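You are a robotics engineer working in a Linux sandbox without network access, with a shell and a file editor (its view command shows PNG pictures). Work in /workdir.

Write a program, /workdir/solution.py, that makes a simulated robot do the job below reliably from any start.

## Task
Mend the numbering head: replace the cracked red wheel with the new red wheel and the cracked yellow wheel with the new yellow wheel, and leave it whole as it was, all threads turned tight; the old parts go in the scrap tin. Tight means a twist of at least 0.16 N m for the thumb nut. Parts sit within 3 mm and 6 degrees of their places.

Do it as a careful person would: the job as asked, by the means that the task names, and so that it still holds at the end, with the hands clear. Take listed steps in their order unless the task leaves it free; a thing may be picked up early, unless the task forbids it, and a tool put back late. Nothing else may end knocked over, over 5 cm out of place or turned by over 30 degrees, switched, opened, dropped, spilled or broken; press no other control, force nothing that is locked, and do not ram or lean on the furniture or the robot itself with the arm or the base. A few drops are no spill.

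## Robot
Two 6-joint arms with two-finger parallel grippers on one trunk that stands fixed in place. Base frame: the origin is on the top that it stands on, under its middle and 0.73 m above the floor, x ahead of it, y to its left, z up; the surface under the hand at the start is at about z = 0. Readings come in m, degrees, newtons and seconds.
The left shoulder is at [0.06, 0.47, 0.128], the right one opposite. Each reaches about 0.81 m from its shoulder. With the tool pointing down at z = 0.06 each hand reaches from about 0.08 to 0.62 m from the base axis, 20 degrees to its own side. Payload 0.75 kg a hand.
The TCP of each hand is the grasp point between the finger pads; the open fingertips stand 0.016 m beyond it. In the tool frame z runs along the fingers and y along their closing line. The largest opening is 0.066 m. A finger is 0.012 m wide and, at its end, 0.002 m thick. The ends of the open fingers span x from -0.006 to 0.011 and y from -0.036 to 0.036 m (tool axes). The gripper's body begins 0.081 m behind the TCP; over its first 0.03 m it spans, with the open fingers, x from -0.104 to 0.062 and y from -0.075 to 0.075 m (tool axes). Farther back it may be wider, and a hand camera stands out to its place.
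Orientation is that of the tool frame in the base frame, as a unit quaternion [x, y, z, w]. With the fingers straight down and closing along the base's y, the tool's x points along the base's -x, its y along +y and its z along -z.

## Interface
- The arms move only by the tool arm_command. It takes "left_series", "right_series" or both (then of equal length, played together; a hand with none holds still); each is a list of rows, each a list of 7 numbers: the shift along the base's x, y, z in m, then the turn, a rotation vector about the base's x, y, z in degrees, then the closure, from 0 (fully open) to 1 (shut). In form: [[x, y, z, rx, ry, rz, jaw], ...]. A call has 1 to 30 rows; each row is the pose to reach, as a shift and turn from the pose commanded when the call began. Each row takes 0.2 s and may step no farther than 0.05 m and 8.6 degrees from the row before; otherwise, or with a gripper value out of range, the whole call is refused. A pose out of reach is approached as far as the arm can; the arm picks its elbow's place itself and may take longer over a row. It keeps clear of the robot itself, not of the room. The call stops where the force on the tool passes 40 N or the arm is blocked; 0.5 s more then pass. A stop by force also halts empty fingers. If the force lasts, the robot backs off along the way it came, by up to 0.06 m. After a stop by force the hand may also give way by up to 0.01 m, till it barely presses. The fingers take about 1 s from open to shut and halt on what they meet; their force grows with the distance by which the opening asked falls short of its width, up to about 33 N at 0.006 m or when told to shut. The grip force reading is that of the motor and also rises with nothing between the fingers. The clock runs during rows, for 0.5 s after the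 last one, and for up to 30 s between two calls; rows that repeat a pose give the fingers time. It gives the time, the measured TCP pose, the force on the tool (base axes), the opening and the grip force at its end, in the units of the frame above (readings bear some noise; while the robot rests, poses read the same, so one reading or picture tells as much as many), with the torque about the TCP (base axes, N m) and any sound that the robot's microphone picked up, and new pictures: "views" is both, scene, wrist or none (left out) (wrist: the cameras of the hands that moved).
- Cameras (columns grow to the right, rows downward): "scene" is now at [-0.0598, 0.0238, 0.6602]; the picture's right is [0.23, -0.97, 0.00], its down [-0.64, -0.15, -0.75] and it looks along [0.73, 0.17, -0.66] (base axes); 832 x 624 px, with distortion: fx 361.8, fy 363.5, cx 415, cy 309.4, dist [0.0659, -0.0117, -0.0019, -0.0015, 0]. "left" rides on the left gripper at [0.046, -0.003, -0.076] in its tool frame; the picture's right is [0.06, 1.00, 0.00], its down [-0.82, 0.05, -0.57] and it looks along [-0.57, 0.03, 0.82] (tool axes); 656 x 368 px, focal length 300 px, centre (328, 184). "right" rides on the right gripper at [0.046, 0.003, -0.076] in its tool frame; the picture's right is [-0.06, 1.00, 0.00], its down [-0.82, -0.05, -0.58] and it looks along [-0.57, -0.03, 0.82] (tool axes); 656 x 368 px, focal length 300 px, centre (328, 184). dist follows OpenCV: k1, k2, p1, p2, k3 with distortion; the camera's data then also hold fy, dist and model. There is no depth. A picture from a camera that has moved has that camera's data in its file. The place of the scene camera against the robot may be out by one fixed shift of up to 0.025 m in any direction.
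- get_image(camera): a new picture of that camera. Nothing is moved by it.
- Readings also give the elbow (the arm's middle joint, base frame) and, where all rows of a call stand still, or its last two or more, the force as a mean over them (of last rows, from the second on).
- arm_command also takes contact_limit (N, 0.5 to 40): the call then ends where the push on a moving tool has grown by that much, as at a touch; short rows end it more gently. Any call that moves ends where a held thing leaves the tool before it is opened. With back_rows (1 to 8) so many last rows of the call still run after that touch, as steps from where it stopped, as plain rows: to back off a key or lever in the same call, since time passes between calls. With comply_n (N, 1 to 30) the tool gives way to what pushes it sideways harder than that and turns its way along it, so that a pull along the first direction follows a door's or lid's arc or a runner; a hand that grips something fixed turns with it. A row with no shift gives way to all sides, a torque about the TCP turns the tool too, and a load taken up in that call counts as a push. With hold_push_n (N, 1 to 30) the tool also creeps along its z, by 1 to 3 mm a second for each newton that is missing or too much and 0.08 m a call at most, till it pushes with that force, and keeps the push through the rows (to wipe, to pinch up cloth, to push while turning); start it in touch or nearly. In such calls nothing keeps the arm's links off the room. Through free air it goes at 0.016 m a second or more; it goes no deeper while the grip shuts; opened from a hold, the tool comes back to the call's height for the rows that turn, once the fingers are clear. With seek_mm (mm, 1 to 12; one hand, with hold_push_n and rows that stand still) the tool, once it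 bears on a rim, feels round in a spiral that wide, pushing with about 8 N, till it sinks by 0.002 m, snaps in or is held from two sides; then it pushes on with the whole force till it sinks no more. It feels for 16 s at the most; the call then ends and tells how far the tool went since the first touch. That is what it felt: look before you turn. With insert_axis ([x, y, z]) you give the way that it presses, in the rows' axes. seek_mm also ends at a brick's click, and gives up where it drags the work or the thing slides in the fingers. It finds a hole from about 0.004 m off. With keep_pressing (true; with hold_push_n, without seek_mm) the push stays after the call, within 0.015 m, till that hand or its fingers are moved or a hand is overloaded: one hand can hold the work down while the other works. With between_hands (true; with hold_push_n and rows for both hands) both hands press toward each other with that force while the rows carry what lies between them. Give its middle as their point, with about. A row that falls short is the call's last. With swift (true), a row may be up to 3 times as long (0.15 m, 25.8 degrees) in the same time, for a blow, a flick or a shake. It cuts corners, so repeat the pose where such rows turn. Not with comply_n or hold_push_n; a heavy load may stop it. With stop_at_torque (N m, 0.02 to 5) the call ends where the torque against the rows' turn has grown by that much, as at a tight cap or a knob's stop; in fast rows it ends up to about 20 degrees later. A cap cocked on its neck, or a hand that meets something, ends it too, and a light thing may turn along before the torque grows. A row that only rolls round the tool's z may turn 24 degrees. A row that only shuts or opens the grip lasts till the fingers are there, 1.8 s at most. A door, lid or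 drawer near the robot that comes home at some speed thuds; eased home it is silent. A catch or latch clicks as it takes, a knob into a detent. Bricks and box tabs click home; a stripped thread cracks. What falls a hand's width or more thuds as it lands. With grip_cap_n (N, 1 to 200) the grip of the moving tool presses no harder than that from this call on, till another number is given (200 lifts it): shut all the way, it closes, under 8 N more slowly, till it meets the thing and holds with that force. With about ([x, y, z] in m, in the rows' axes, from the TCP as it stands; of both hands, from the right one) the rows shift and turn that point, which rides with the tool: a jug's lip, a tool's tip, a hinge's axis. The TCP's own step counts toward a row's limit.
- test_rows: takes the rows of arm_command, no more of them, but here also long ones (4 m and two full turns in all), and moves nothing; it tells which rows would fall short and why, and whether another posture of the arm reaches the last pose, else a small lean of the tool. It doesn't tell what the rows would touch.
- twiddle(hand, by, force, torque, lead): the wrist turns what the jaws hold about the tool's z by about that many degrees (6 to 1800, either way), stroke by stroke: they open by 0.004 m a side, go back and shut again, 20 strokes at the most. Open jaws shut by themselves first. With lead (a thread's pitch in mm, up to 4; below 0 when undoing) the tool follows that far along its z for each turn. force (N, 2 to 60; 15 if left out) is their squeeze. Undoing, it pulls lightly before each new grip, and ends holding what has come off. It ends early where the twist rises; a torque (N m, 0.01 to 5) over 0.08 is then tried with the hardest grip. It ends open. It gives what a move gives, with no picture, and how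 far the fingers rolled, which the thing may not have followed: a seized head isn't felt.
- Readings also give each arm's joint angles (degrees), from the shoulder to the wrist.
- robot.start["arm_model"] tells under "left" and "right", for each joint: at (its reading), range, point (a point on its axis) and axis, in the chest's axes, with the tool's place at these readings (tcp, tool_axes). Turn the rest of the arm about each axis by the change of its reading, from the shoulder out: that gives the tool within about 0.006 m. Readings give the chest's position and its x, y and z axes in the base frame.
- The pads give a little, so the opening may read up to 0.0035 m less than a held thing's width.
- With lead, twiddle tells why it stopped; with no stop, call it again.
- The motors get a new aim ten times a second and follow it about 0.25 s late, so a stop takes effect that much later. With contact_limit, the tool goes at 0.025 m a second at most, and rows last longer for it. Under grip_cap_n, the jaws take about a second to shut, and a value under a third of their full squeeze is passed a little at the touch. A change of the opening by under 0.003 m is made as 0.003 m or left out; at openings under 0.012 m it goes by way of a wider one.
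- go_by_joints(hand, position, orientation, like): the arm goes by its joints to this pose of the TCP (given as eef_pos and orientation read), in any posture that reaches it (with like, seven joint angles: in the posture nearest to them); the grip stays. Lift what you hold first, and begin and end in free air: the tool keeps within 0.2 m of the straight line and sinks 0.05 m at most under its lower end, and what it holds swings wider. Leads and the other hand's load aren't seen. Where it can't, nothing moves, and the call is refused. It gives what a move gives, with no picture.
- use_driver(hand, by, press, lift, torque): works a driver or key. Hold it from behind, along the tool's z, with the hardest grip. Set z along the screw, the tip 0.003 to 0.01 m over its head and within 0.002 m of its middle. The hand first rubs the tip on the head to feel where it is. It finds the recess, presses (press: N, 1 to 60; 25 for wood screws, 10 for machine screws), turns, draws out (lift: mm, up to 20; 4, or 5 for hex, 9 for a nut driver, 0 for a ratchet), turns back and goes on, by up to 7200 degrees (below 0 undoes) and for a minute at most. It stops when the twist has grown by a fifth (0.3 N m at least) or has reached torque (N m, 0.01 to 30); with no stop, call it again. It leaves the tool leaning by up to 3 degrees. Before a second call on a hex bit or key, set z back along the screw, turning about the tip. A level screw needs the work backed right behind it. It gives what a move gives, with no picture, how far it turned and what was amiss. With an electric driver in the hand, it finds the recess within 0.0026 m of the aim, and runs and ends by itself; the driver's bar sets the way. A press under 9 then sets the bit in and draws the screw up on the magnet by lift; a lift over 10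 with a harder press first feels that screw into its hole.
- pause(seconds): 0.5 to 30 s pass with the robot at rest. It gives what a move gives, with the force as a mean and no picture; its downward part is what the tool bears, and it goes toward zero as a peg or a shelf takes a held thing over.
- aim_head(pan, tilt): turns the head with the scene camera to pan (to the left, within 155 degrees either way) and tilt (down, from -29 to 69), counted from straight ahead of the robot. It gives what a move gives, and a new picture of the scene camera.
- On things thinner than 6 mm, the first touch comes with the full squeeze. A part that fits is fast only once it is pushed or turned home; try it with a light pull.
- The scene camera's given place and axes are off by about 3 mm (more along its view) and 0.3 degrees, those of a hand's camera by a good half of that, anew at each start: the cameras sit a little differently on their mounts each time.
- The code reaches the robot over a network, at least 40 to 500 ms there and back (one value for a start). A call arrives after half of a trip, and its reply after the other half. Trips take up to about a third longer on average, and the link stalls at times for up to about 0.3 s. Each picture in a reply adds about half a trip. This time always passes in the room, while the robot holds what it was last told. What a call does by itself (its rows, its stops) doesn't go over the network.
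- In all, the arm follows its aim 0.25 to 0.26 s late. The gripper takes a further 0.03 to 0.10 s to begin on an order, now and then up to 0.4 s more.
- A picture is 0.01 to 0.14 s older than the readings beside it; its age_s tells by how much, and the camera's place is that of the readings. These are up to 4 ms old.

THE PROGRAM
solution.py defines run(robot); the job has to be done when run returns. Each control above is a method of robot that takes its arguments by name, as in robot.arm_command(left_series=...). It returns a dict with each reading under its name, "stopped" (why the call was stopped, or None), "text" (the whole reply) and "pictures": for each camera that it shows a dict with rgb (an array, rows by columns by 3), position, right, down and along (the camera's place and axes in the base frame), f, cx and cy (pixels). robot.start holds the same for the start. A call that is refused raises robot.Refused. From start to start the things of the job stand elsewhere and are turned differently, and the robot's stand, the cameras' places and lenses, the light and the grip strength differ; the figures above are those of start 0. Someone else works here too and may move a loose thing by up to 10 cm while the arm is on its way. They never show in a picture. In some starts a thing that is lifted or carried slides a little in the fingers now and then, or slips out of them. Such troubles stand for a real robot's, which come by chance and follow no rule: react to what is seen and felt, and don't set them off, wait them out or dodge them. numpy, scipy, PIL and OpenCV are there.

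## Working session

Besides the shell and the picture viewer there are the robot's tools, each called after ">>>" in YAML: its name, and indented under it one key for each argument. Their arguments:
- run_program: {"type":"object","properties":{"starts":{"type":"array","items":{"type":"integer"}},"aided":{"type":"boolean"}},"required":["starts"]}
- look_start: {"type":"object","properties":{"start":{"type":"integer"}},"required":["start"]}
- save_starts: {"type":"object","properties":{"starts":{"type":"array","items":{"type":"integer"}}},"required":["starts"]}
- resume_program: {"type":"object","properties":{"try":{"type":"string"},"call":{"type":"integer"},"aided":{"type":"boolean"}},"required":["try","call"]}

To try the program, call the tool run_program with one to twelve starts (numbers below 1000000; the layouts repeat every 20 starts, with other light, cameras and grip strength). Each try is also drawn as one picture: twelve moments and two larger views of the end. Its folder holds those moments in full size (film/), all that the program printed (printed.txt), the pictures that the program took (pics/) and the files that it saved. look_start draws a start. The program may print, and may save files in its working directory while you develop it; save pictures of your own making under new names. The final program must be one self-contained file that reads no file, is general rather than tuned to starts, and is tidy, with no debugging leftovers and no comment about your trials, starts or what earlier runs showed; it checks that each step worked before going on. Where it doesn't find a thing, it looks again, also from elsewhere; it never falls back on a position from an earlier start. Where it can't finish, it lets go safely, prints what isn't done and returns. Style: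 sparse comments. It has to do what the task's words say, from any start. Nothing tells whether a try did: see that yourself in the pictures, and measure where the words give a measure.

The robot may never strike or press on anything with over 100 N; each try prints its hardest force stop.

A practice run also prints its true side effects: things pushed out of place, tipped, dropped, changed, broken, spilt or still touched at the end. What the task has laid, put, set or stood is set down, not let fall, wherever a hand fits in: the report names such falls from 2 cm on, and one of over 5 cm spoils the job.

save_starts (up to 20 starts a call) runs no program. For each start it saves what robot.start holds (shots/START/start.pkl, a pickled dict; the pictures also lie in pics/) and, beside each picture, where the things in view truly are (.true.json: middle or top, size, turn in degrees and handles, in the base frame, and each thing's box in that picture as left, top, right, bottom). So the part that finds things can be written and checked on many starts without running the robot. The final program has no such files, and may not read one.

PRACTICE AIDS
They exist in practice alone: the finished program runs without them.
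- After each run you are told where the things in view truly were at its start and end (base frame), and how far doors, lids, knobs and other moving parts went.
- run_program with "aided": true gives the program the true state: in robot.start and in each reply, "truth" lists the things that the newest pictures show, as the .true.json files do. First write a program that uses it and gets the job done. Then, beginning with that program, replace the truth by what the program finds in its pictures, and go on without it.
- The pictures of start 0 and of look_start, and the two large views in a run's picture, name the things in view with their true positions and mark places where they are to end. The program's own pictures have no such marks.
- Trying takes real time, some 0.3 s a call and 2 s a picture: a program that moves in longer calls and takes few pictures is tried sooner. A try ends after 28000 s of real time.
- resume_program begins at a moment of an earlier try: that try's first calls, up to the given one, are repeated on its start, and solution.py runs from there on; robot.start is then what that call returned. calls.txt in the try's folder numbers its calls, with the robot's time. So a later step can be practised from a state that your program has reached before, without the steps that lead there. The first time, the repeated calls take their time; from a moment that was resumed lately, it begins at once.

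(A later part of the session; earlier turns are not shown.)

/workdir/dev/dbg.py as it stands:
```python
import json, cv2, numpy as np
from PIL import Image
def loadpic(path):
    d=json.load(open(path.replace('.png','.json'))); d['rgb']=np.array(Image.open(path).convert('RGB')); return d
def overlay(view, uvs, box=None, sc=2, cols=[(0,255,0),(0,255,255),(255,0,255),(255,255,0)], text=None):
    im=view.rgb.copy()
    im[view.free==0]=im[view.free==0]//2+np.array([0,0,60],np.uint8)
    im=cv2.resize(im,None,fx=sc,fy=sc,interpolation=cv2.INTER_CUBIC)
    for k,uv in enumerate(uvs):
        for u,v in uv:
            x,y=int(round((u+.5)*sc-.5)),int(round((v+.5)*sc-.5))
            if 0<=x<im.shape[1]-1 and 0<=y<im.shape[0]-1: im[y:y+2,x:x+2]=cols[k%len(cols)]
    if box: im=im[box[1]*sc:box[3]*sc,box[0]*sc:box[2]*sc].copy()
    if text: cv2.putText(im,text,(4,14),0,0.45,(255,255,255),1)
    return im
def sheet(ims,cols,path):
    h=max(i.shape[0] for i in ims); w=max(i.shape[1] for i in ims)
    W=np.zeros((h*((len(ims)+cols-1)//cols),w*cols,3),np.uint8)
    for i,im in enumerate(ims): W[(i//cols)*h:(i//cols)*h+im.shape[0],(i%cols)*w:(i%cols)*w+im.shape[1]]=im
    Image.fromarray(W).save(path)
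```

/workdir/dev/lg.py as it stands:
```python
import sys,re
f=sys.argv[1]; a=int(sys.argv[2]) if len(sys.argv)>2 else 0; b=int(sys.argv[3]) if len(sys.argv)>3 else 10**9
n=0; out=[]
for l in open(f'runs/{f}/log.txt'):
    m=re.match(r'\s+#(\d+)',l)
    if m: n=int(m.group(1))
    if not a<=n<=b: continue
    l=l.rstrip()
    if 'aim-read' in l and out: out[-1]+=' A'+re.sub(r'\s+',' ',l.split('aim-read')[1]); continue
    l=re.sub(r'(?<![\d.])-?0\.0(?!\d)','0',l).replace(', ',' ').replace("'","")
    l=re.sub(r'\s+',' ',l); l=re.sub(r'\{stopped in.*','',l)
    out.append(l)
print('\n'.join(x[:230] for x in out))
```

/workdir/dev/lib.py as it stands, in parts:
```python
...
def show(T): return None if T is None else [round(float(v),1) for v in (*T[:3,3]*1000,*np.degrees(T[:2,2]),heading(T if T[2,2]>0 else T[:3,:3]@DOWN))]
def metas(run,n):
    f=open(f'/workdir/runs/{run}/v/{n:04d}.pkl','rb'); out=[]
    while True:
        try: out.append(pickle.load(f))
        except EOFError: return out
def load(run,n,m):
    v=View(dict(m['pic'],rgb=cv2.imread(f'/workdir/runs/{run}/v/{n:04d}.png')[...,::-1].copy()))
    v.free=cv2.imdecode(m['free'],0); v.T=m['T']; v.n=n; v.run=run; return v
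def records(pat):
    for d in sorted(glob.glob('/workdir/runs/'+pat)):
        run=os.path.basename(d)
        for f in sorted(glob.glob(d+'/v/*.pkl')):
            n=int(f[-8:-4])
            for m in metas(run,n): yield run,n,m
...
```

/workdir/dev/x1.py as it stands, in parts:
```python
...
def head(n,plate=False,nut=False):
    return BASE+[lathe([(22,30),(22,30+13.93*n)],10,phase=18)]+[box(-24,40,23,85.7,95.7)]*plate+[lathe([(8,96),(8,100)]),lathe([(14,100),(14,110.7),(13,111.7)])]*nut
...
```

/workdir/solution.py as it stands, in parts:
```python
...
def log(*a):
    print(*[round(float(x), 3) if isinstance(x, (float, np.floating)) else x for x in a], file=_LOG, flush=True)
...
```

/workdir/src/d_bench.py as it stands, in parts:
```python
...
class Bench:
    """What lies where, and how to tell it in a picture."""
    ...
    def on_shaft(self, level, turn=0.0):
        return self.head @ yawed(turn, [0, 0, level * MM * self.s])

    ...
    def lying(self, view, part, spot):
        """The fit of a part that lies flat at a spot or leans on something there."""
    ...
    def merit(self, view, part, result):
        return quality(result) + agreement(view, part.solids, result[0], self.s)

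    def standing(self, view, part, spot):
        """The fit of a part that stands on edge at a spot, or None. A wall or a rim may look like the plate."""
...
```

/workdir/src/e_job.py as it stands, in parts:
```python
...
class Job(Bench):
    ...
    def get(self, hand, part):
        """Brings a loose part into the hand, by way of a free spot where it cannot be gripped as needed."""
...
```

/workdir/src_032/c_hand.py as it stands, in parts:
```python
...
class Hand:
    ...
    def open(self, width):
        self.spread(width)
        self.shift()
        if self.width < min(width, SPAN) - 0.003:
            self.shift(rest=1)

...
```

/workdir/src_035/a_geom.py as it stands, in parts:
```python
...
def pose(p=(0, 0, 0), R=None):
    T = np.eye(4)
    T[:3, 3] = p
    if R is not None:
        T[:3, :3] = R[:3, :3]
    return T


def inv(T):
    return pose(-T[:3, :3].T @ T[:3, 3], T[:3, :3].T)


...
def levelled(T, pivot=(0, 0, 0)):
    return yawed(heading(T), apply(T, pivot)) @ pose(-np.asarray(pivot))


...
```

>>> run_program:
  starts: [3,5,9,14]
  aided: true

```text
start 3: the program ran to its end; ended at 561 s after 379 calls; force stops 0; side effects: none; picture: runs/035_start3/film.png
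truly, at the start (base frame, m): white wheel middle [0.325, -0.016, 0.041], turned -97.0 degrees; red wheel middle [0.346, 0.096, 0.012], turned -132.0 degrees; blue wheel middle [0.325, -0.016, 0.067], turned -97.0 degrees; yellow wheel middle [0.41, 0.283, 0.012], turned 18.0 degrees; end plate middle [0.324, -0.024, 0.092], turned -97.0 degrees; thumb nut middle [0.325, -0.016, 0.104], turned -97.0 degrees; cracked red wheel middle [0.325, -0.016, 0.054], turned -97.0 degrees; cracked yellow wheel middle [0.325, -0.016, 0.08], turned -97.0 degrees; scrap tin top [0.354, -0.223, 0.01], turned -97.0 degrees; scrap tin middle [0.354, -0.223, 0.017], turned -97.0 degrees; service block middle [0.325, -0.016, 0.057], turned -97.0 degrees; grey baize board middle [0.325, -0.016, 0.0], turned -97.0 degrees; leaflet middle [0.565, -0.18, 0.133], turned -98.0 degrees; sleeve heat sealer bar middle [0.61, 0.176, 0.091], turned to -0.0 degrees (shut 0.0, open 24.0); sleeve heat sealer middle [0.599, 0.177, 0.032], turned -97.0 degrees; library seal press lever middle [0.33, 0.442, 0.127], turned to -0.0 degrees (shut 0.0, open 26.0)
truly, at the end (base frame, m): white wheel middle [0.327, -0.017, 0.041], turned -99.0 degrees; red wheel middle [0.346, 0.096, 0.012], turned -132.0 degrees; blue wheel middle [0.327, -0.017, 0.067], turned -99.0 degrees; yellow wheel middle [0.41, 0.283, 0.012], turned 18.0 degrees; end plate middle [0.376, -0.03, 0.024], turned -99.0 degrees; thumb nut middle [0.434, 0.08, 0.013], turned 18.0 degrees; cracked red wheel middle [0.327, -0.017, 0.054], turned -95.0 degrees; cracked yellow wheel middle [0.329, -0.033, 0.092], turned 100.0 degrees; scrap tin top [0.354, -0.222, 0.01], turned -97.0 degrees; library seal press lever middle [0.33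, 0.442, 0.127], turned to -0.0 degrees (shut 0.0, open 26.0); library seal press seal die middle [0.357, 0.438, 0.053], slid to -0.0 (shut 0.0, open 0.016); hole punch lever middle [0.358, 0.63, 0.069], turned to -0.0 degrees (shut 0.0, open 20.0); postage printer print key middle [0.501, -0.526, 0.125], slid to -0.0 (shut 0.0, open 0.003); library seal press middle [0.357, 0.438, 0.044], turned -97.0 degrees; hole punch middle [0.357, 0.63, 0.025], turned -97.0 degrees; postage printer middle [0.513, -0.528, 0.057], turned -97.0 degrees
truly, parts that move: sleeve heat sealer bar turns from 0 (shut) to 24 (open) degrees: -0 at the start, -0 to -0 on the way, -0 at the end; library seal press lever turns from 0 (shut) to 26 (open) degrees: -0 at the start, -0 to -0 on the way, -0 at the end; library seal press seal die slides from 0 (shut) to 16 (open) mm: -0 at the start, -0 to -0 on the way, -0 at the end; postage printer print key slides from 0 (shut) to 3 (open) mm: -0 at the start, -0 to -0 on the way, -0 at the end; coin counting bank zero key slides from 0 (shut) to 3 (open) mm: -0 at the start, -0 to -0 on the way, -0 at the end; hole punch lever turns from 0 (shut) to 20 (open) degrees: -0 at the start, -0 to -0 on the way, -0 at the end; numbering press knob turns from 0 (shut) to 18 (open) degrees: -0 at the start, -0 to -0 on the way, -0 at the end
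Stopped, as something is in the way of the right hand. Not done: scrap the cracked yellow wheel, take off the cracked red wheel, scrap the cracked red wheel, put on the red wheel, put on the blue wheel, put on the yellow wheel, put on the end plate, tighten the thumb nut.

start 5: the program ran to its end; ended at 822 s after 663 calls; force stops 0; side effects: head nut was dropped, not set down; head plate was dropped, not set down; picture: runs/035_start5/film.png
truly, at the start (base frame, m): white wheel middle [0.322, 0.088, 0.043], turned -85.0 degrees; red wheel middle [0.388, 0.194, 0.013], turned 175.0 degrees; blue wheel middle [0.322, 0.088, 0.07], turned -85.0 degrees; yellow wheel middle [0.244, 0.368, 0.013], turned 71.0 degrees; end plate middle [0.323, 0.08, 0.096], turned -85.0 degrees; thumb nut middle [0.322, 0.088, 0.109], turned -85.0 degrees; cracked red wheel middle [0.322, 0.088, 0.056], turned -85.0 degrees; cracked yellow wheel middle [0.322, 0.088, 0.084], turned -85.0 degrees; scrap tin top [0.395, -0.107, 0.01], turned -85.0 degrees; numbering press knob middle [0.356, -0.606, 0.07], turned to -0.0 degrees (shut 0.0, open 18.0); postage printer print key middle [0.602, -0.373, 0.125], slid to -0.0 (shut 0.0, open 0.003); numbering press middle [0.36, -0.606, 0.038], turned -85.0 degrees; service block middle [0.322, 0.088, 0.059], turned -85.0 degrees; sleeve heat sealer bar middle [0.56, 0.336, 0.091], turned to -0.0 degrees (shut 0.0, open 24.0); grey baize board middle [0.322, 0.088, 0.001], turned -85.0 degrees; postage printer middle [0.614, -0.372, 0.058], turned -85.0 degrees
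truly, at the end (base frame, m): white wheel middle [0.323, 0.088, 0.043], turned -87.0 degrees; red wheel middle [0.323, 0.088, 0.056], turned -85.0 degrees; blue wheel middle [0.323, 0.088, 0.07], turned -85.0 degrees; yellow wheel middle [0.323, 0.088, 0.084], turned -85.0 degrees; end plate middle [0.323, 0.08, 0.096], turned -85.0 degrees; thumb nut middle [0.332, 0.135, 0.034], turned 157.0 degrees; cracked red wheel middle [0.395, -0.087, 0.017], turned -102.0 degrees; cracked yellow wheel middle [0.401, -0.139, 0.017], turned 150.0 degrees; scrap tin top [0.395, -0.107, 0.01], turned -85.0 degrees; library seal press lever middle [0.23, 0.537, 0.128], turned to -0.0 degrees (shut 0.0, open 26.0); library seal press seal die middle [0.257, 0.539, 0.054], slid to -0.0 (shut 0.0, open 0.016); numbering press knob middle [0.356, -0.606, 0.07], turned to -0.0 degrees (shut 0.0, open 18.0); library seal press middle [0.257, 0.539, 0.045], turned -85.0 degrees; coin counting bank zero key middle [0.462, 0.613, 0.075], slid to -0.0 (shut 0.0, open 0.003); numbering press middle [0.36, -0.606, 0.038], turned -85.0 degrees; sleeve heat sealer bar middle [0.56, 0.336, 0.091], turned to -0.0 degrees (shut 0.0, open 24.0)
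truly, parts that move: numbering press knob turns from 0 (shut) to 18 (open) degrees: -0 at the start, -0 to -0 on the way, -0 at the end; postage printer print key slides from 0 (shut) to 3 (open) mm: -0 at the start, -0 to -0 on the way, -0 at the end; sleeve heat sealer bar turns from 0 (shut) to 24 (open) degrees: -0 at the start, -0 to -0 on the way, -0 at the end; library seal press lever turns from 0 (shut) to 26 (open) degrees: -0 at the start, -0 to -0 on the way, -0 at the end; library seal press seal die slides from 0 (shut) to 16 (open) mm: -0 at the start, -0 to -0 on the way, -0 at the end; coin counting bank zero key slides from 0 (shut) to 3 (open) mm: -0 at the start, -0 to -0 on the way, -0 at the end; hole punch lever turns from 0 (shut) to 20 (open) degrees: -0 at the start, -0 to -0 on the way, -0 at the end; coin counting bank lid turns from 0 (shut) to 100 (open) degrees: -0 at the start, -0 to -0 on the way, -0 at the end
Stopped, as there is no room to grip the thumb nut. Not done: tighten the thumb nut.

start 9: the program ran to its end; ended at 1210 s after 777 calls; force stops 0; side effects: none; picture: runs/035_start9/film.png
truly, at the start (base frame, m): white wheel middle [0.321, 0.125, 0.039], turned -87.0 degrees; red wheel middle [0.27, 0.317, 0.009], turned 49.0 degrees; blue wheel middle [0.321, 0.125, 0.067], turned -87.0 degrees; yellow wheel middle [0.373, 0.459, 0.009], turned -100.0 degrees; end plate middle [0.322, 0.117, 0.092], turned -87.0 degrees; thumb nut middle [0.321, 0.125, 0.106], turned -87.0 degrees; cracked red wheel middle [0.321, 0.125, 0.053], turned -87.0 degrees; cracked yellow wheel middle [0.321, 0.125, 0.08], turned -87.0 degrees; scrap tin top [0.384, -0.071, 0.006], turned -87.0 degrees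; scrap tin middle [0.384, -0.071, 0.012], turned -87.0 degrees; sleeve heat sealer bar middle [0.567, 0.365, 0.087], turned to -0.0 degrees (shut 0.0, open 24.0); service block middle [0.321, 0.125, 0.056], turned -87.0 degrees; leaflet middle [0.592, -0.022, 0.129], turned -87.0 degrees; grey baize board middle [0.321, 0.125, -0.004], turned -87.0 degrees; sleeve heat sealer middle [0.556, 0.364, 0.029], turned -87.0 degrees; library seal press lever middle [0.244, 0.577, 0.123], turned to -0.0 degrees (shut 0.0, open 26.0)
truly, at the end (base frame, m): white wheel middle [0.321, 0.125, 0.039], turned -86.0 degrees; red wheel middle [0.321, 0.125, 0.053], turned -87.0 degrees; blue wheel middle [0.322, 0.124, 0.067], turned -88.0 degrees; yellow wheel middle [0.322, 0.125, 0.081], turned -86.0 degrees; end plate middle [0.49, 0.071, 0.019], turned 3.0 degrees; thumb nut middle [0.35, 0.258, 0.009], turned -168.0 degrees; cracked red wheel middle [0.381, -0.053, 0.013], turned -141.0 degrees; cracked yellow wheel middle [0.389, -0.107, 0.013], turned 147.0 degrees; scrap tin top [0.384, -0.071, 0.006], turned -87.0 degrees; library seal press lever middle [0.244, 0.577, 0.123], turned to -0.0 degrees (shut 0.0, open 26.0); numbering press knob middle [0.331, -0.57, 0.066], turned to -0.0 degrees (shut 0.0, open 18.0); library seal press seal die middle [0.271, 0.578, 0.049], slid to -0.0 (shut 0.0, open 0.016); library seal press middle [0.271, 0.578, 0.041], turned -87.0 degrees; numbering press middle [0.335, -0.57, 0.034], turned -87.0 degrees; coin counting bank zero key middle [0.478, 0.645, 0.071], slid to -0.0 (shut 0.0, open 0.003); sleeve heat sealer bar middle [0.567, 0.365, 0.087], turned to -0.0 degrees (shut 0.0, open 24.0)
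truly, parts that move: sleeve heat sealer bar turns from 0 (shut) to 24 (open) degrees: -0 at the start, -0 to -0 on the way, -0 at the end; library seal press lever turns from 0 (shut) to 26 (open) degrees: -0 at the start, -0 to -0 on the way, -0 at the end; library seal press seal die slides from 0 (shut) to 16 (open) mm: -0 at the start, -0 to -0 on the way, -0 at the end; coin counting bank zero key slides from 0 (shut) to 3 (open) mm: -0 at the start, -0 to -0 on the way, -0 at the end; hole punch lever turns from 0 (shut) to 20 (open) degrees: -0 at the start, -0 to -0 on the way, -0 at the end; postage printer print key slides from 0 (shut) to 3 (open) mm: -0 at the start, -0 to -0 on the way, -0 at the end; numbering press knob turns from 0 (shut) to 18 (open) degrees: -0 at the start, -0 to -0 on the way, -0 at the end
Stopped, as the end plate is nowhere to be seen. Not done: put on the end plate, tighten the thumb nut.

start 14: the program ran to its end; ended at 560 s after 374 calls; force stops 0; side effects: none; picture: runs/035_start14/film.png
truly, at the start (base frame, m): white wheel middle [0.31, 0.087, 0.042], turned -86.0 degrees; red wheel middle [0.3, 0.263, 0.013], turned -105.0 degrees; blue wheel middle [0.31, 0.087, 0.069], turned -86.0 degrees; yellow wheel middle [0.36, 0.373, 0.013], turned 104.0 degrees; end plate middle [0.31, 0.079, 0.093], turned -86.0 degrees; thumb nut middle [0.31, 0.087, 0.106], turned -86.0 degrees; cracked red wheel middle [0.31, 0.087, 0.055], turned -86.0 degrees; cracked yellow wheel middle [0.31, 0.087, 0.082], turned -86.0 degrees; scrap tin top [0.374, -0.112, 0.01], turned -86.0 degrees; postage printer print key middle [0.578, -0.381, 0.125], slid to -0.0 (shut 0.0, open 0.003); numbering press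 knob middle [0.327, -0.609, 0.069], turned to -0.0 degrees (shut 0.0, open 18.0); service block middle [0.31, 0.087, 0.058], turned -86.0 degrees; grey baize board middle [0.31, 0.087, 0.0], turned -86.0 degrees; numbering press middle [0.33, -0.608, 0.037], turned -86.0 degrees; postage printer middle [0.59, -0.38, 0.057], turned -86.0 degrees; postcard bundle middle [0.629, -0.603, 0.049], turned -105.0 degrees
truly, at the end (base frame, m): white wheel middle [0.309, 0.087, 0.042], turned -86.0 degrees; red wheel middle [0.3, 0.262, 0.013], turned -105.0 degrees; blue wheel middle [0.309, 0.087, 0.069], turned -87.0 degrees; yellow wheel middle [0.361, 0.373, 0.013], turned 104.0 degrees; end plate middle [0.311, 0.076, 0.11], turned -86.0 degrees; thumb nut middle [0.168, 0.4, 0.019], turned 110.0 degrees; cracked red wheel middle [0.309, 0.087, 0.055], turned -86.0 degrees; cracked yellow wheel middle [0.309, 0.087, 0.082], turned -87.0 degrees; scrap tin top [0.374, -0.112, 0.01], turned -86.0 degrees; library seal press lever middle [0.228, 0.537, 0.127], turned to -0.0 degrees (shut 0.0, open 26.0); library seal press seal die middle [0.255, 0.539, 0.053], slid to -0.0 (shut 0.0, open 0.016); numbering press knob middle [0.327, -0.609, 0.069], turned to -0.0 degrees (shut 0.0, open 18.0); library seal press middle [0.255, 0.539, 0.044], turned -86.0 degrees; coin counting bank zero key middle [0.462, 0.608, 0.074], slid to -0.0 (shut 0.0, open 0.003); numbering press middle [0.33, -0.608, 0.037], turned -86.0 degrees; hole punch lever middle [0.22, 0.727, 0.069], turned to -0.0 degrees (shut 0.0, open 20.0)
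truly, parts that move: postage printer print key slides from 0 (shut) to 3 (open) mm: -0 at the start, -0 to -0 on the way, -0 at the end; numbering press knob turns from 0 (shut) to 18 (open) degrees: -0 at the start, -0 to -0 on the way, -0 at the end; library seal press lever turns from 0 (shut) to 26 (open) degrees: -0 at the start, -0 to -0 on the way, -0 at the end; library seal press seal die slides from 0 (shut) to 16 (open) mm: -0 at the start, -0 to -0 on the way, -0 at the end; coin counting bank zero key slides from 0 (shut) to 3 (open) mm: -0 at the start, -0 to -0 on the way, -0 at the end; hole punch lever turns from 0 (shut) to 20 (open) degrees: -0 at the start, -0 to -0 on the way, -0 at the end; sleeve heat sealer bar turns from 0 (shut) to 24 (open) degrees: -0 at the start, -0 to -0 on the way, -0 at the end
Stopped, as the cracked yellow wheel is nowhere to be seen. Not done: scrap the cracked yellow wheel, take off the blue wheel, take off the cracked red wheel, scrap the cracked red wheel, put on the red wheel, put on the blue wheel, put on the yellow wheel, put on the end plate, tighten the thumb nut.
```

```bash
cd /workdir && cp dev/final_033.py solution.py; cat > dev/dr.sh <<'EOF'
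#!/bin/bash
for d in /workdir/runs/$1*; do echo "--- $(basename $d)"; awk '/^  #/{n=$1} /TROUBLE/&&!/slipped/{print n, $0} /^== (DROP|nudge|turn)/{print n,$0; t=1} /^TRUTH/&&t&&!/\[\]/{print n,$0; t=0} /REAL|Error|REFUSED/{print n,$0}' $d/log.txt | sed 's/np.float64//g' | cut -c1-${2:-110}; done
EOF
chmod +x dev/dr.sh; dev/dr.sh 035
```

```text
--- 035_start14
#124 == DROP thumb nut [316.61 204.31 173.36]
#148 == DROP end plate [323.44 165.84 177.29]
#183 TRUTH [('cracked yellow wheel', [0.309, 0.087, 0.082], -87.0, 0)]
#183 TROUBLE the cracked yellow wheel is nowhere to be seen
#223 TROUBLE the cracked yellow wheel is nowhere to be seen
#251 TROUBLE the cracked yellow wheel is nowhere to be seen
#284 TROUBLE the cracked yellow wheel is nowhere to be seen
#312 TROUBLE the cracked yellow wheel is nowhere to be seen
#344 TROUBLE the cracked yellow wheel is nowhere to be seen
#371 TROUBLE the cracked yellow wheel is nowhere to be seen
#374 REAL 992.723 CPU 88.784 17:31:35
--- 035_start3
#117 == DROP thumb nut [262.03 -45.13 176.98]
#140 == DROP end plate [324.87 -84.24 179.41]
#162 == DROP cracked yellow wheel [ 366.19 -117.85  180.86]
#202 TRUTH [('cracked yellow wheel', [0.33, -0.034, 0.092], 97.0, 90)]
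#202 TROUBLE the cracked yellow wheel is nowhere to be seen
#237 TROUBLE the cracked yellow wheel is nowhere to be seen
#271 TROUBLE the cracked yellow wheel is nowhere to be seen
#308 TROUBLE the cracked yellow wheel is nowhere to be seen
#341 TROUBLE the cracked yellow wheel is nowhere to be seen
#370 == nudge cracked yellow wheel [302.3, -29.5, 30.2, 12.8, -55.8, -4.9] [303.5, -34.8, 9.1, 0.0, -0.0, -77.
#375 TROUBLE something is in the way of the right hand
#379 REAL 942.6 CPU 77.897 17:30:43
--- 035_start5
#122 == DROP thumb nut [351.88 175.89 178.73]
#184 TRUTH [('cracked yellow wheel', [0.243, -0.023, 0.013], -103.0, 0)]
#344 TROUBLE the blue wheel is not where it was
#365 == DROP blue wheel [262.34  97.97 174.74]
#376 TRUTH [('blue wheel', [0.241, 0.11, 0.013], -85.0, 0)]
#551 == DROP end plate [229.61 140.84 174.3 ]
#564 TRUTH [('end plate', [0.236, 0.213, 0.011], -90.0, 0)]
#574 == DROP end plate [229.22 107.33 175.97]
#587 TRUTH [('end plate', [0.239, 0.186, 0.011], -83.0, 0)]
#629 == turn over thumb nut
#630 == DROP thumb nut [333.2 127.1 166.3]
#635 TRUTH [('thumb nut', [0.332, 0.135, 0.034], 157.0, 180)]
#641 TROUBLE the thumb nut is not where it was
#645 == nudge thumb nut [329.2, 134.4, 17.6, -0.3, 0.4, 13.4] [329.1, 134.5, 8.4, 0.0, 0.0, 100.3] [335.9, 97.
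#645 TROUBLE there is no room to grip the thumb nut
#647 TRUTH [('thumb nut', [0.332, 0.135, 0.034], 157.0, 180)]
#647 == nudge thumb nut [329.0, 132.7, 19.9, -0.1, 0.2, 19.0] [329.0, 132.8, 8.4, 0.0, 0.0, 104.3] [338.4, 95.
#652 TROUBLE something is in the way of the left hand
#656 TRUTH [('thumb nut', [0.332, 0.135, 0.034], 157.0, 180)]
#656 == nudge thumb nut [330.1, 132.9, 17.9, -0.0, -0.4, 12.0] [330.1, 132.8, 8.4, 0.0, 0.0, 97.6] [335.1, 95.
#656 TROUBLE there is no room to grip the thumb nut
#658 TRUTH [('thumb nut', [0.332, 0.135, 0.034], 157.0, 180)]
#658 == nudge thumb nut [330.3, 133.0, 16.8, 0.5, 0.4, -11.2] [330.4, 133.1, 8.4, 0.0, 0.0, 88.2] [329.2, 95.1
#658 TROUBLE there is no room to grip the thumb nut
#660 TRUTH [('thumb nut', [0.332, 0.135, 0.034], 157.0, 180)]
#660 == nudge thumb nut [330.6, 133.3, 15.7, 0.6, 0.3, -4.5] [330.8, 133.4, 8.4, 0.0, 0.0, 98.3] [336.3, 95.7,
#660 TROUBLE there is no room to grip the thumb nut
#663 REAL 1586.429 CPU 47.815 17:41:30
--- 035_start9
#182 == DROP end plate [357.62 168.6  183.79]
#220 TRUTH [('cracked yellow wheel', [0.247, 0.004, 0.009], -109.0, 0)]
#351 TROUBLE the red wheel is not where it was
#410 == DROP blue wheel [270.23 147.7  172.07]
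#420 TRUTH [('blue wheel', [0.309, 0.211, 0.009], -86.0, 0)]
#572 TROUBLE the end plate is nowhere to be seen
#606 TROUBLE the end plate is nowhere to be seen
#641 TROUBLE the end plate is nowhere to be seen
#673 TROUBLE the end plate is nowhere to be seen
#708 TROUBLE the end plate is nowhere to be seen
#741 TROUBLE the end plate is nowhere to be seen
#774 TROUBLE the end plate is nowhere to be seen
#777 REAL 2044.717 CPU 324.036 17:49:07
```

```bash
cd /workdir && ls runs/035_start14/v | grep png | tr '\n' ' ' | cut -c150-420; echo; ls runs/035_start3/v | grep png | tr '\n' ' '| cut -c130-420; echo; ls runs/035_start5/v | grep png | tail -14 | tr '\n' ' '; echo; grep "see .* end plate" runs/035_start9/log.txt | awk '{gsub(/[\[,]/,""); if($6>470&&$6<520&&$7>40&&$7<100) print}' | head -8; python dev/lg.py 035_start14 143 160 | cut -c1-150
```

```text
png 0110.png 0112.png 0131.png 0134.png 0137.png 0155.png 0157.png 0161.png 0187.png 0189.png 0191.png 0194.png 0197.png 0199.png 0201.png 0203.png 0205.png 0208.png 0210.png 0214.png 0216.png 0220.png 0222.png 0224.png 0227.png 0229.png 0255.png 0257.png 0259.png 0262.p

2.png 0083.png 0085.png 0101.png 0103.png 0124.png 0125.png 0128.png 0146.png 0148.png 0150.png 0152.png 0168.png 0172.png 0179.png 0183.png 0189.png 0191.png 0210.png 0212.png 0215.png 0220.png 0226.png 0232.png 0234.png 0236.png 0238.png 0245.png 0250.png 0254.png 0277.png 0279.png 0281.p

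0603.png 0615.png 0618.png 0620.png 0623.png 0625.png 0636.png 0640.png 0642.png 0646.png 0648.png 0657.png 0659.png 0661.png 
 #143 182 L (1r [0.2 -0.2 6.0 0 0 0]) > p [311.8 89.2 113.3] z [-3.3 1.6] y-88.1 F [-0.8 2.1 -1.0] T-0.01 w43.9/26 A [ 3.98 -3.49 33.02] [-1.32 -1.16 
 #144 186 L (15r [0 0 0 0 0 0]) > p [311.5 89.3 116.7] z [-2.6 1.1] y-88.0 F [-1.6 2.0 -1.6] T0.03 w43.9/26 A [ 4.28 -3.59 29.62] [-0.85 -0.51 0.18]
 #145 187 L (1r [0 0 8.0 0 0 0]) > p [311.5 88.9 122.3] z [-2.9 1.3] y-88.1 F [-1.8 1.7 -1.0] T-0.01 w43.9/26 A [ 4.28 -3.19 32.02] [-1.08 -0.75 0.27]
 #146 188 L (1r [0 0.1 8.0 0 0 0]) > p [311.6 89.3 126.9] z [-3.1 1.6] y-88.1 F [-0.1 0 -1.6] T0.02 w43.9/26 A [ 4.18 -3.46 35.42] [-1.32 -1. 0.27]
 #147 188 L (1r [0 0 14.0 0 0 0]) > p [312.1 88.6 139.5] z [-3.3 1.9] y-88.1 F [-0.6 0.4 -2.0] T0.01 w43.9/26 A [ 3.65 -2.76 36.82] [-1.64 -1.17 0.28]
== put aside end plate
 #148 189 L (2r [0 0 41.8 0 0 0]) > p [313.1 86.8 178.6] z [-3.4 2.2] y-88.0 F [0.5 -0.5 -1.4] T0.00 w43.9/26 A [ 2.65 -0.96 39.56] [-1.97 -1.34 0.2 ]
== DROP end plate [323.44 165.84 177.29]
 #149 191 L (3r [15.5 118.6 -2.0 0 -0.7 10.5]) > p [331.2 205.3 185.4] z [-2.6 0.9] y-77.2 F [1.8 -1.9 -0.1] T0.01 w65.8/0
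 #150 193 L (2r [0 0 0 0 0 0]) > p [330.9 206.9 184.8] z [-2.6 1.2] y-77.2 F [1.6 -1.4 0.2] T-0.01 w0/26 A [ 0.35 -2.5 31.39] [-1.3 -1.14 -0.05]
TROUBLE the end plate slipped from the fingers
===== take off the cracked yellow wheel
 #151 194 L (2r [0 0 0 0 0 0]) > p [330.9 206.9 184.8] z [-2.6 1.2] y-77.2 F [1.5 -1.8 0.5] T0.02 w0/26 A [ 0.35 -2.5 31.39] [-1.3 -1.14 -0.05]
 #152 196 L (1r [0 0 0 0 0 0]) > p [330.3 206.4 184.8] z [-2.7 1.0] y-77.2 F [1.1 -1.2 0.1] T0.00 w55.4/0 A [ 0.95 -2. 31.39] [-1.12 -1.29 -0.06]
 #153 197 L (2r [0 0 0 1.0 0.1 41.0]) > p [330.6 206.3 184.8] z [-2.7 1.0] y-37.0 F [0.2 -0.4 0] T-0.02 w65.5/0 A [ 0.65 -1.9 31.39] [-1.11 -1.25 0.73
 #154 198 L (3r [-18.2 -113.0 -11.5 -0.8 -0.3 0.8]) > p [311.8 96.5 175.8] z [-1.9 0.4] y-35.6 F [-1.6 1.8 -0.7] T-0.02 w65.5/0 A [ 1.22 -5.05 28.94] 
 see 155 head q0.60 [310.7 94.5 10.7 0.8 1.2 -89.2]
 head [312.4 97.0 10.6 0 0 -89.2] skew [ 1.95 -1.7 -0.02]
 see 155 end plate q0.47 [312.3 97.0 94.7 -0.2 0.3 -89.0]
 see 155 cracked yellow wheel q0.47 [311.8 97.8 80.3 0.2 0 -83.9]
===== scrap the cracked yellow wheel
 #156 202 L (10r [-31.8 373.5 94.2 2.1 0.2 56.0]) > p [280.4 463.6 269.9] z [-2.7 0.3] y20.5 F [0.2 -0.2 -1.6] T0.02 w65.5/0 A [ 0.82 1.35 29.04] [-0.
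 places cracked yellow wheel [(0.74 [361.2 378.7]) (0.09 [216.7 -227.8]) (0.08 [333.0 75.4]) (0.07 [177.9 385.7])]
 #158 204 R go_by_joints > p [281.5 -469.8 274.9] z [-0.7 0.2] y0.1 F [-1.2 -0.1 -0.7] T0.00 w66.0/0
mount right [-1.63 2.62 0.22] 0.791
 #160 208 R (14r [-44.8 531.3 -99.3 3.7 -5.5 71.4]) > p [239.2 59.4 170.5] z [1.9 4.7] y70.8 F [-1.7 -4.3 -0.6] T0.01 w66.0/0 A [-0.62 2.42 10.55] [ 1
 places cracked yellow wheel [(0.17 [338.9 84.1]) (0.05 [328.7 65.9]) (0.03 [216.2 70.5]) (0.03 [212.8 103.4])]
 see 161 cracked yellow wheel q0.69 [337.3 82.7 14.8 0 -0.4 1.1]
```

```bash
cd /workdir && python dev/vs.py 0.6 3 - 035_start14 155 161 035_start3 168 172 035_start5 636 646 2>&1 | tail -2; cat dev/vs.py; python - <<'EOF'
import cv2
im=cv2.imread('runs/035_start9/film.png')[600:,:640]
cv2.imwrite('pics/n.png',cv2.resize(im[60:280,120:480],None,fx=2,fy=2))
EOF
```

```text
import sys,pickle,cv2,numpy as np
sys.path.insert(0,'/workdir/dev')
from dbg import sheet
def metas(run,n):
    f=open(f'/workdir/runs/{run}/v/{n:04d}.pkl','rb'); out=[]
    while True:
        try: out.append(pickle.load(f))
        except EOFError: return out
def draw(run,n,box=None,sc=2):
    im=cv2.imread(f'/workdir/runs/{run}/v/{n:04d}.png')[...,::-1]
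    im=(255*(im/255)**0.75).astype(np.uint8)
    im=cv2.resize(im,None,fx=sc,fy=sc,interpolation=cv2.INTER_CUBIC)
    txt=f'{run} {n}'
    for k,m in enumerate(metas(run,n)):
        if 'q' in m: txt+=' q%.2f'%m['q']
        for u,v in m.get('uv',[]):
            x,y=int(round((u+.5)*sc-.5)),int(round((v+.5)*sc-.5))
            if 0<=x<im.shape[1]-1 and 0<=y<im.shape[0]-1: im[y:y+(2 if sc>1 else 1),x:x+(2 if sc>1 else 1)]=[(0,255,0),(0,255,255),(255,0,255),(255,255,0)][k%4]
    if box: im=im[int(box[1]*sc):int(box[3]*sc),int(box[0]*sc):int(box[2]*sc)].copy()
    cv2.putText(im,txt,(4,14),0,0.45,(255,255,255),1)
    return im
if __name__=='__main__':
    sc=float(sys.argv[1]); cols=int(sys.argv[2]); box=None if sys.argv[3]=='-' else list(map(int,sys.argv[3].split(',')))
    ims=[]
    for a in sys.argv[4:]:
        if a.isdigit(): ims.append(draw(run,int(a),box,sc))
        else: run=a
    sheet(ims,cols,'/workdir/pics/m.png')
```

View /workdir/pics/m.png

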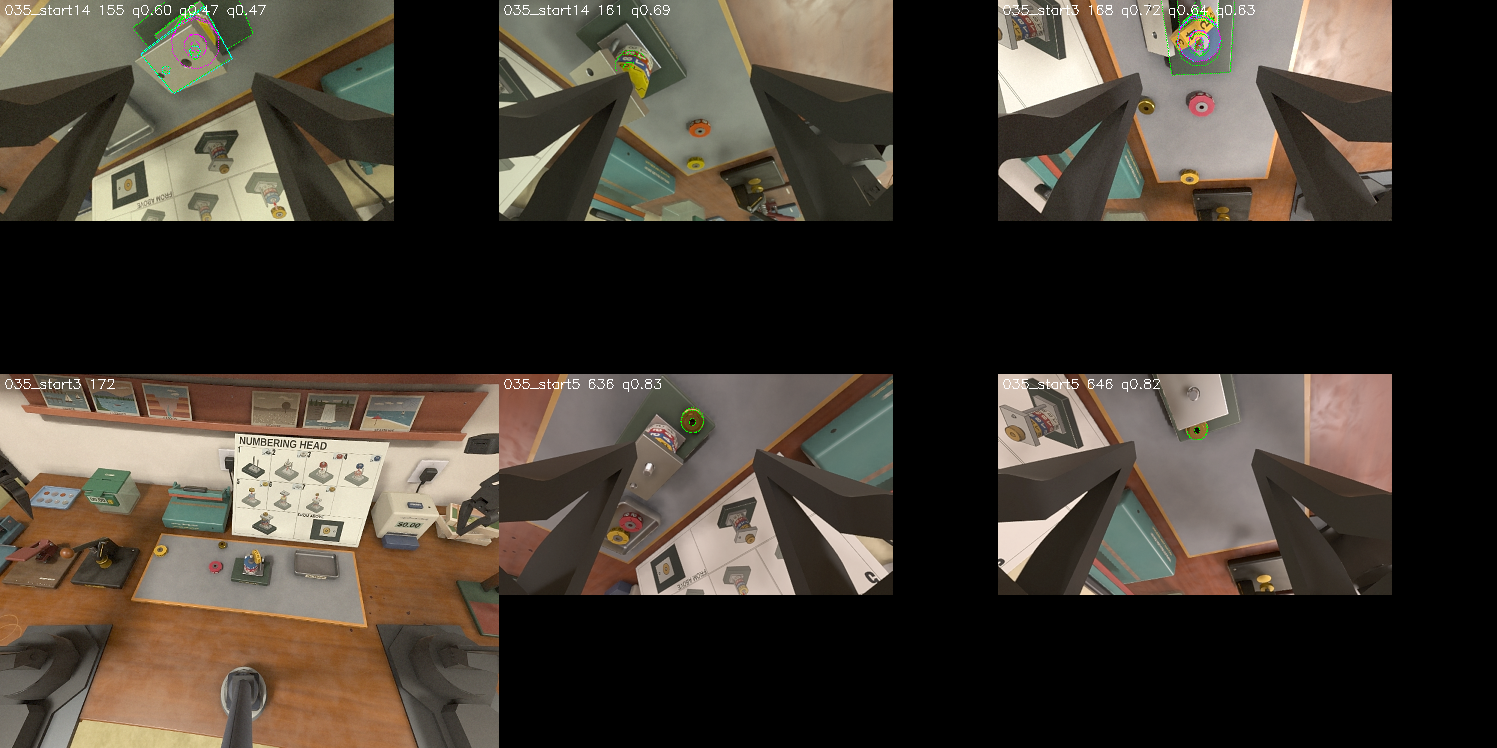

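View /workdir/pics/n.png

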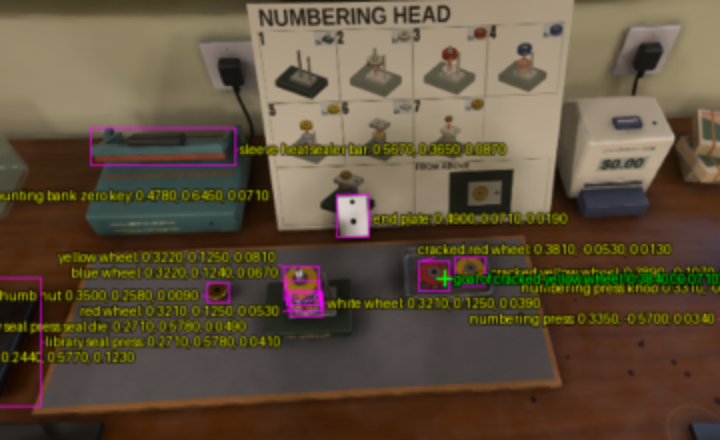

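```bash
cd /workdir && cat > dev/t35.py <<'EOF'
exec(open('dev/lib.py').read())
def state(run,upto):
    B=Bench(); k=0
    for r,n,m in records(run):
        if n>upto: break
        if m.get('name')=='head' and m['q']>0.55:
            B.head=levelled(m['W'],[0,0,.1]); B.s=m['s']; k+=1
            if k<5: B.board=B.head.copy(); B.half=np.array([.343,.138])
        if m.get('name')=='tin': B.tin=levelled(m['W'])
    m=metas(run,upto)[-1]; return B,load(run,upto,m),m
def tr(m,name): return [(t['centre'],t['yaw'],t['tilt']) for t in m['truth'] if t['name']==name]
if __name__=='__main__':
    B,v,m=state('035_start14',155); print(tr(m,'end plate'),show(B.head))
    for lv in (100,104,108):
        r=B.lying(v,B.plate,B.on_shaft(lv)); print(lv,show(inv(B.head)@r[0]),r[1],B.merit(v,B.plate,r))
    B,v,m=state('035_start3',168); print(tr(m,'end plate'),tr(m,'cracked yellow wheel'),show(B.head))
    r=B.standing(v,B.old_yellow,B.on_shaft(72)@pose([.016,0,0])); print(r and (show(inv(B.head)@r[0]),r[1],B.merit(v,B.old_yellow,r)))
    for lv in (72,85,104):
        r=B.lying(v,B.old_yellow,B.on_shaft(lv)); print(lv,show(inv(B.head)@r[0]),r[1],B.merit(v,B.old_yellow,r))
EOF
python dev/t35.py; python dev/vs.py 2.5 2 220,0,440,170 035_start14 155 035_start3 168
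```

```text
[([0.311, 0.076, 0.11], -86.0, 23)] [312.1, 96.6, 10.6, 0.0, 0.0, -89.2]
100 [-2.5, -0.7, 99.8, 18.8, 8.3, 1.6] 0.5720944802025154 0.9040429437148166
104 [-0.2, 0.1, 97.3, 0.7, 5.9, -2.1] 0.5377225686656326 0.8581539265622518
108 [-0.2, 0.1, 97.6, 0.6, 5.7, -2.2] 0.5315434166175039 0.8506641289348614
[([0.376, -0.03, 0.024], -99.0, 41)] [([0.33, -0.034, 0.092], 97.0, 90)] [324.9, -14.9, 9.1, 0.0, 0.0, -100.0]
([10.7, 3.0, 93.2, 48.8, 30.0, 31.7], 0.7245899041793704, 1.344241261476356)
72 [-0.8, -0.2, 53.7, 0.7, -0.2, 1.1] 0.6469832783254285 0.9750269817257413
85 [-0.1, 0.5, 83.6, 1.4, 0.2, -7.4] 0.43809590650813063 0.5962838652353237
104 [0.9, 0.1, 96.3, 0.6, -0.4, -8.7] 0.3793138273709411 0.4773429761108306
```

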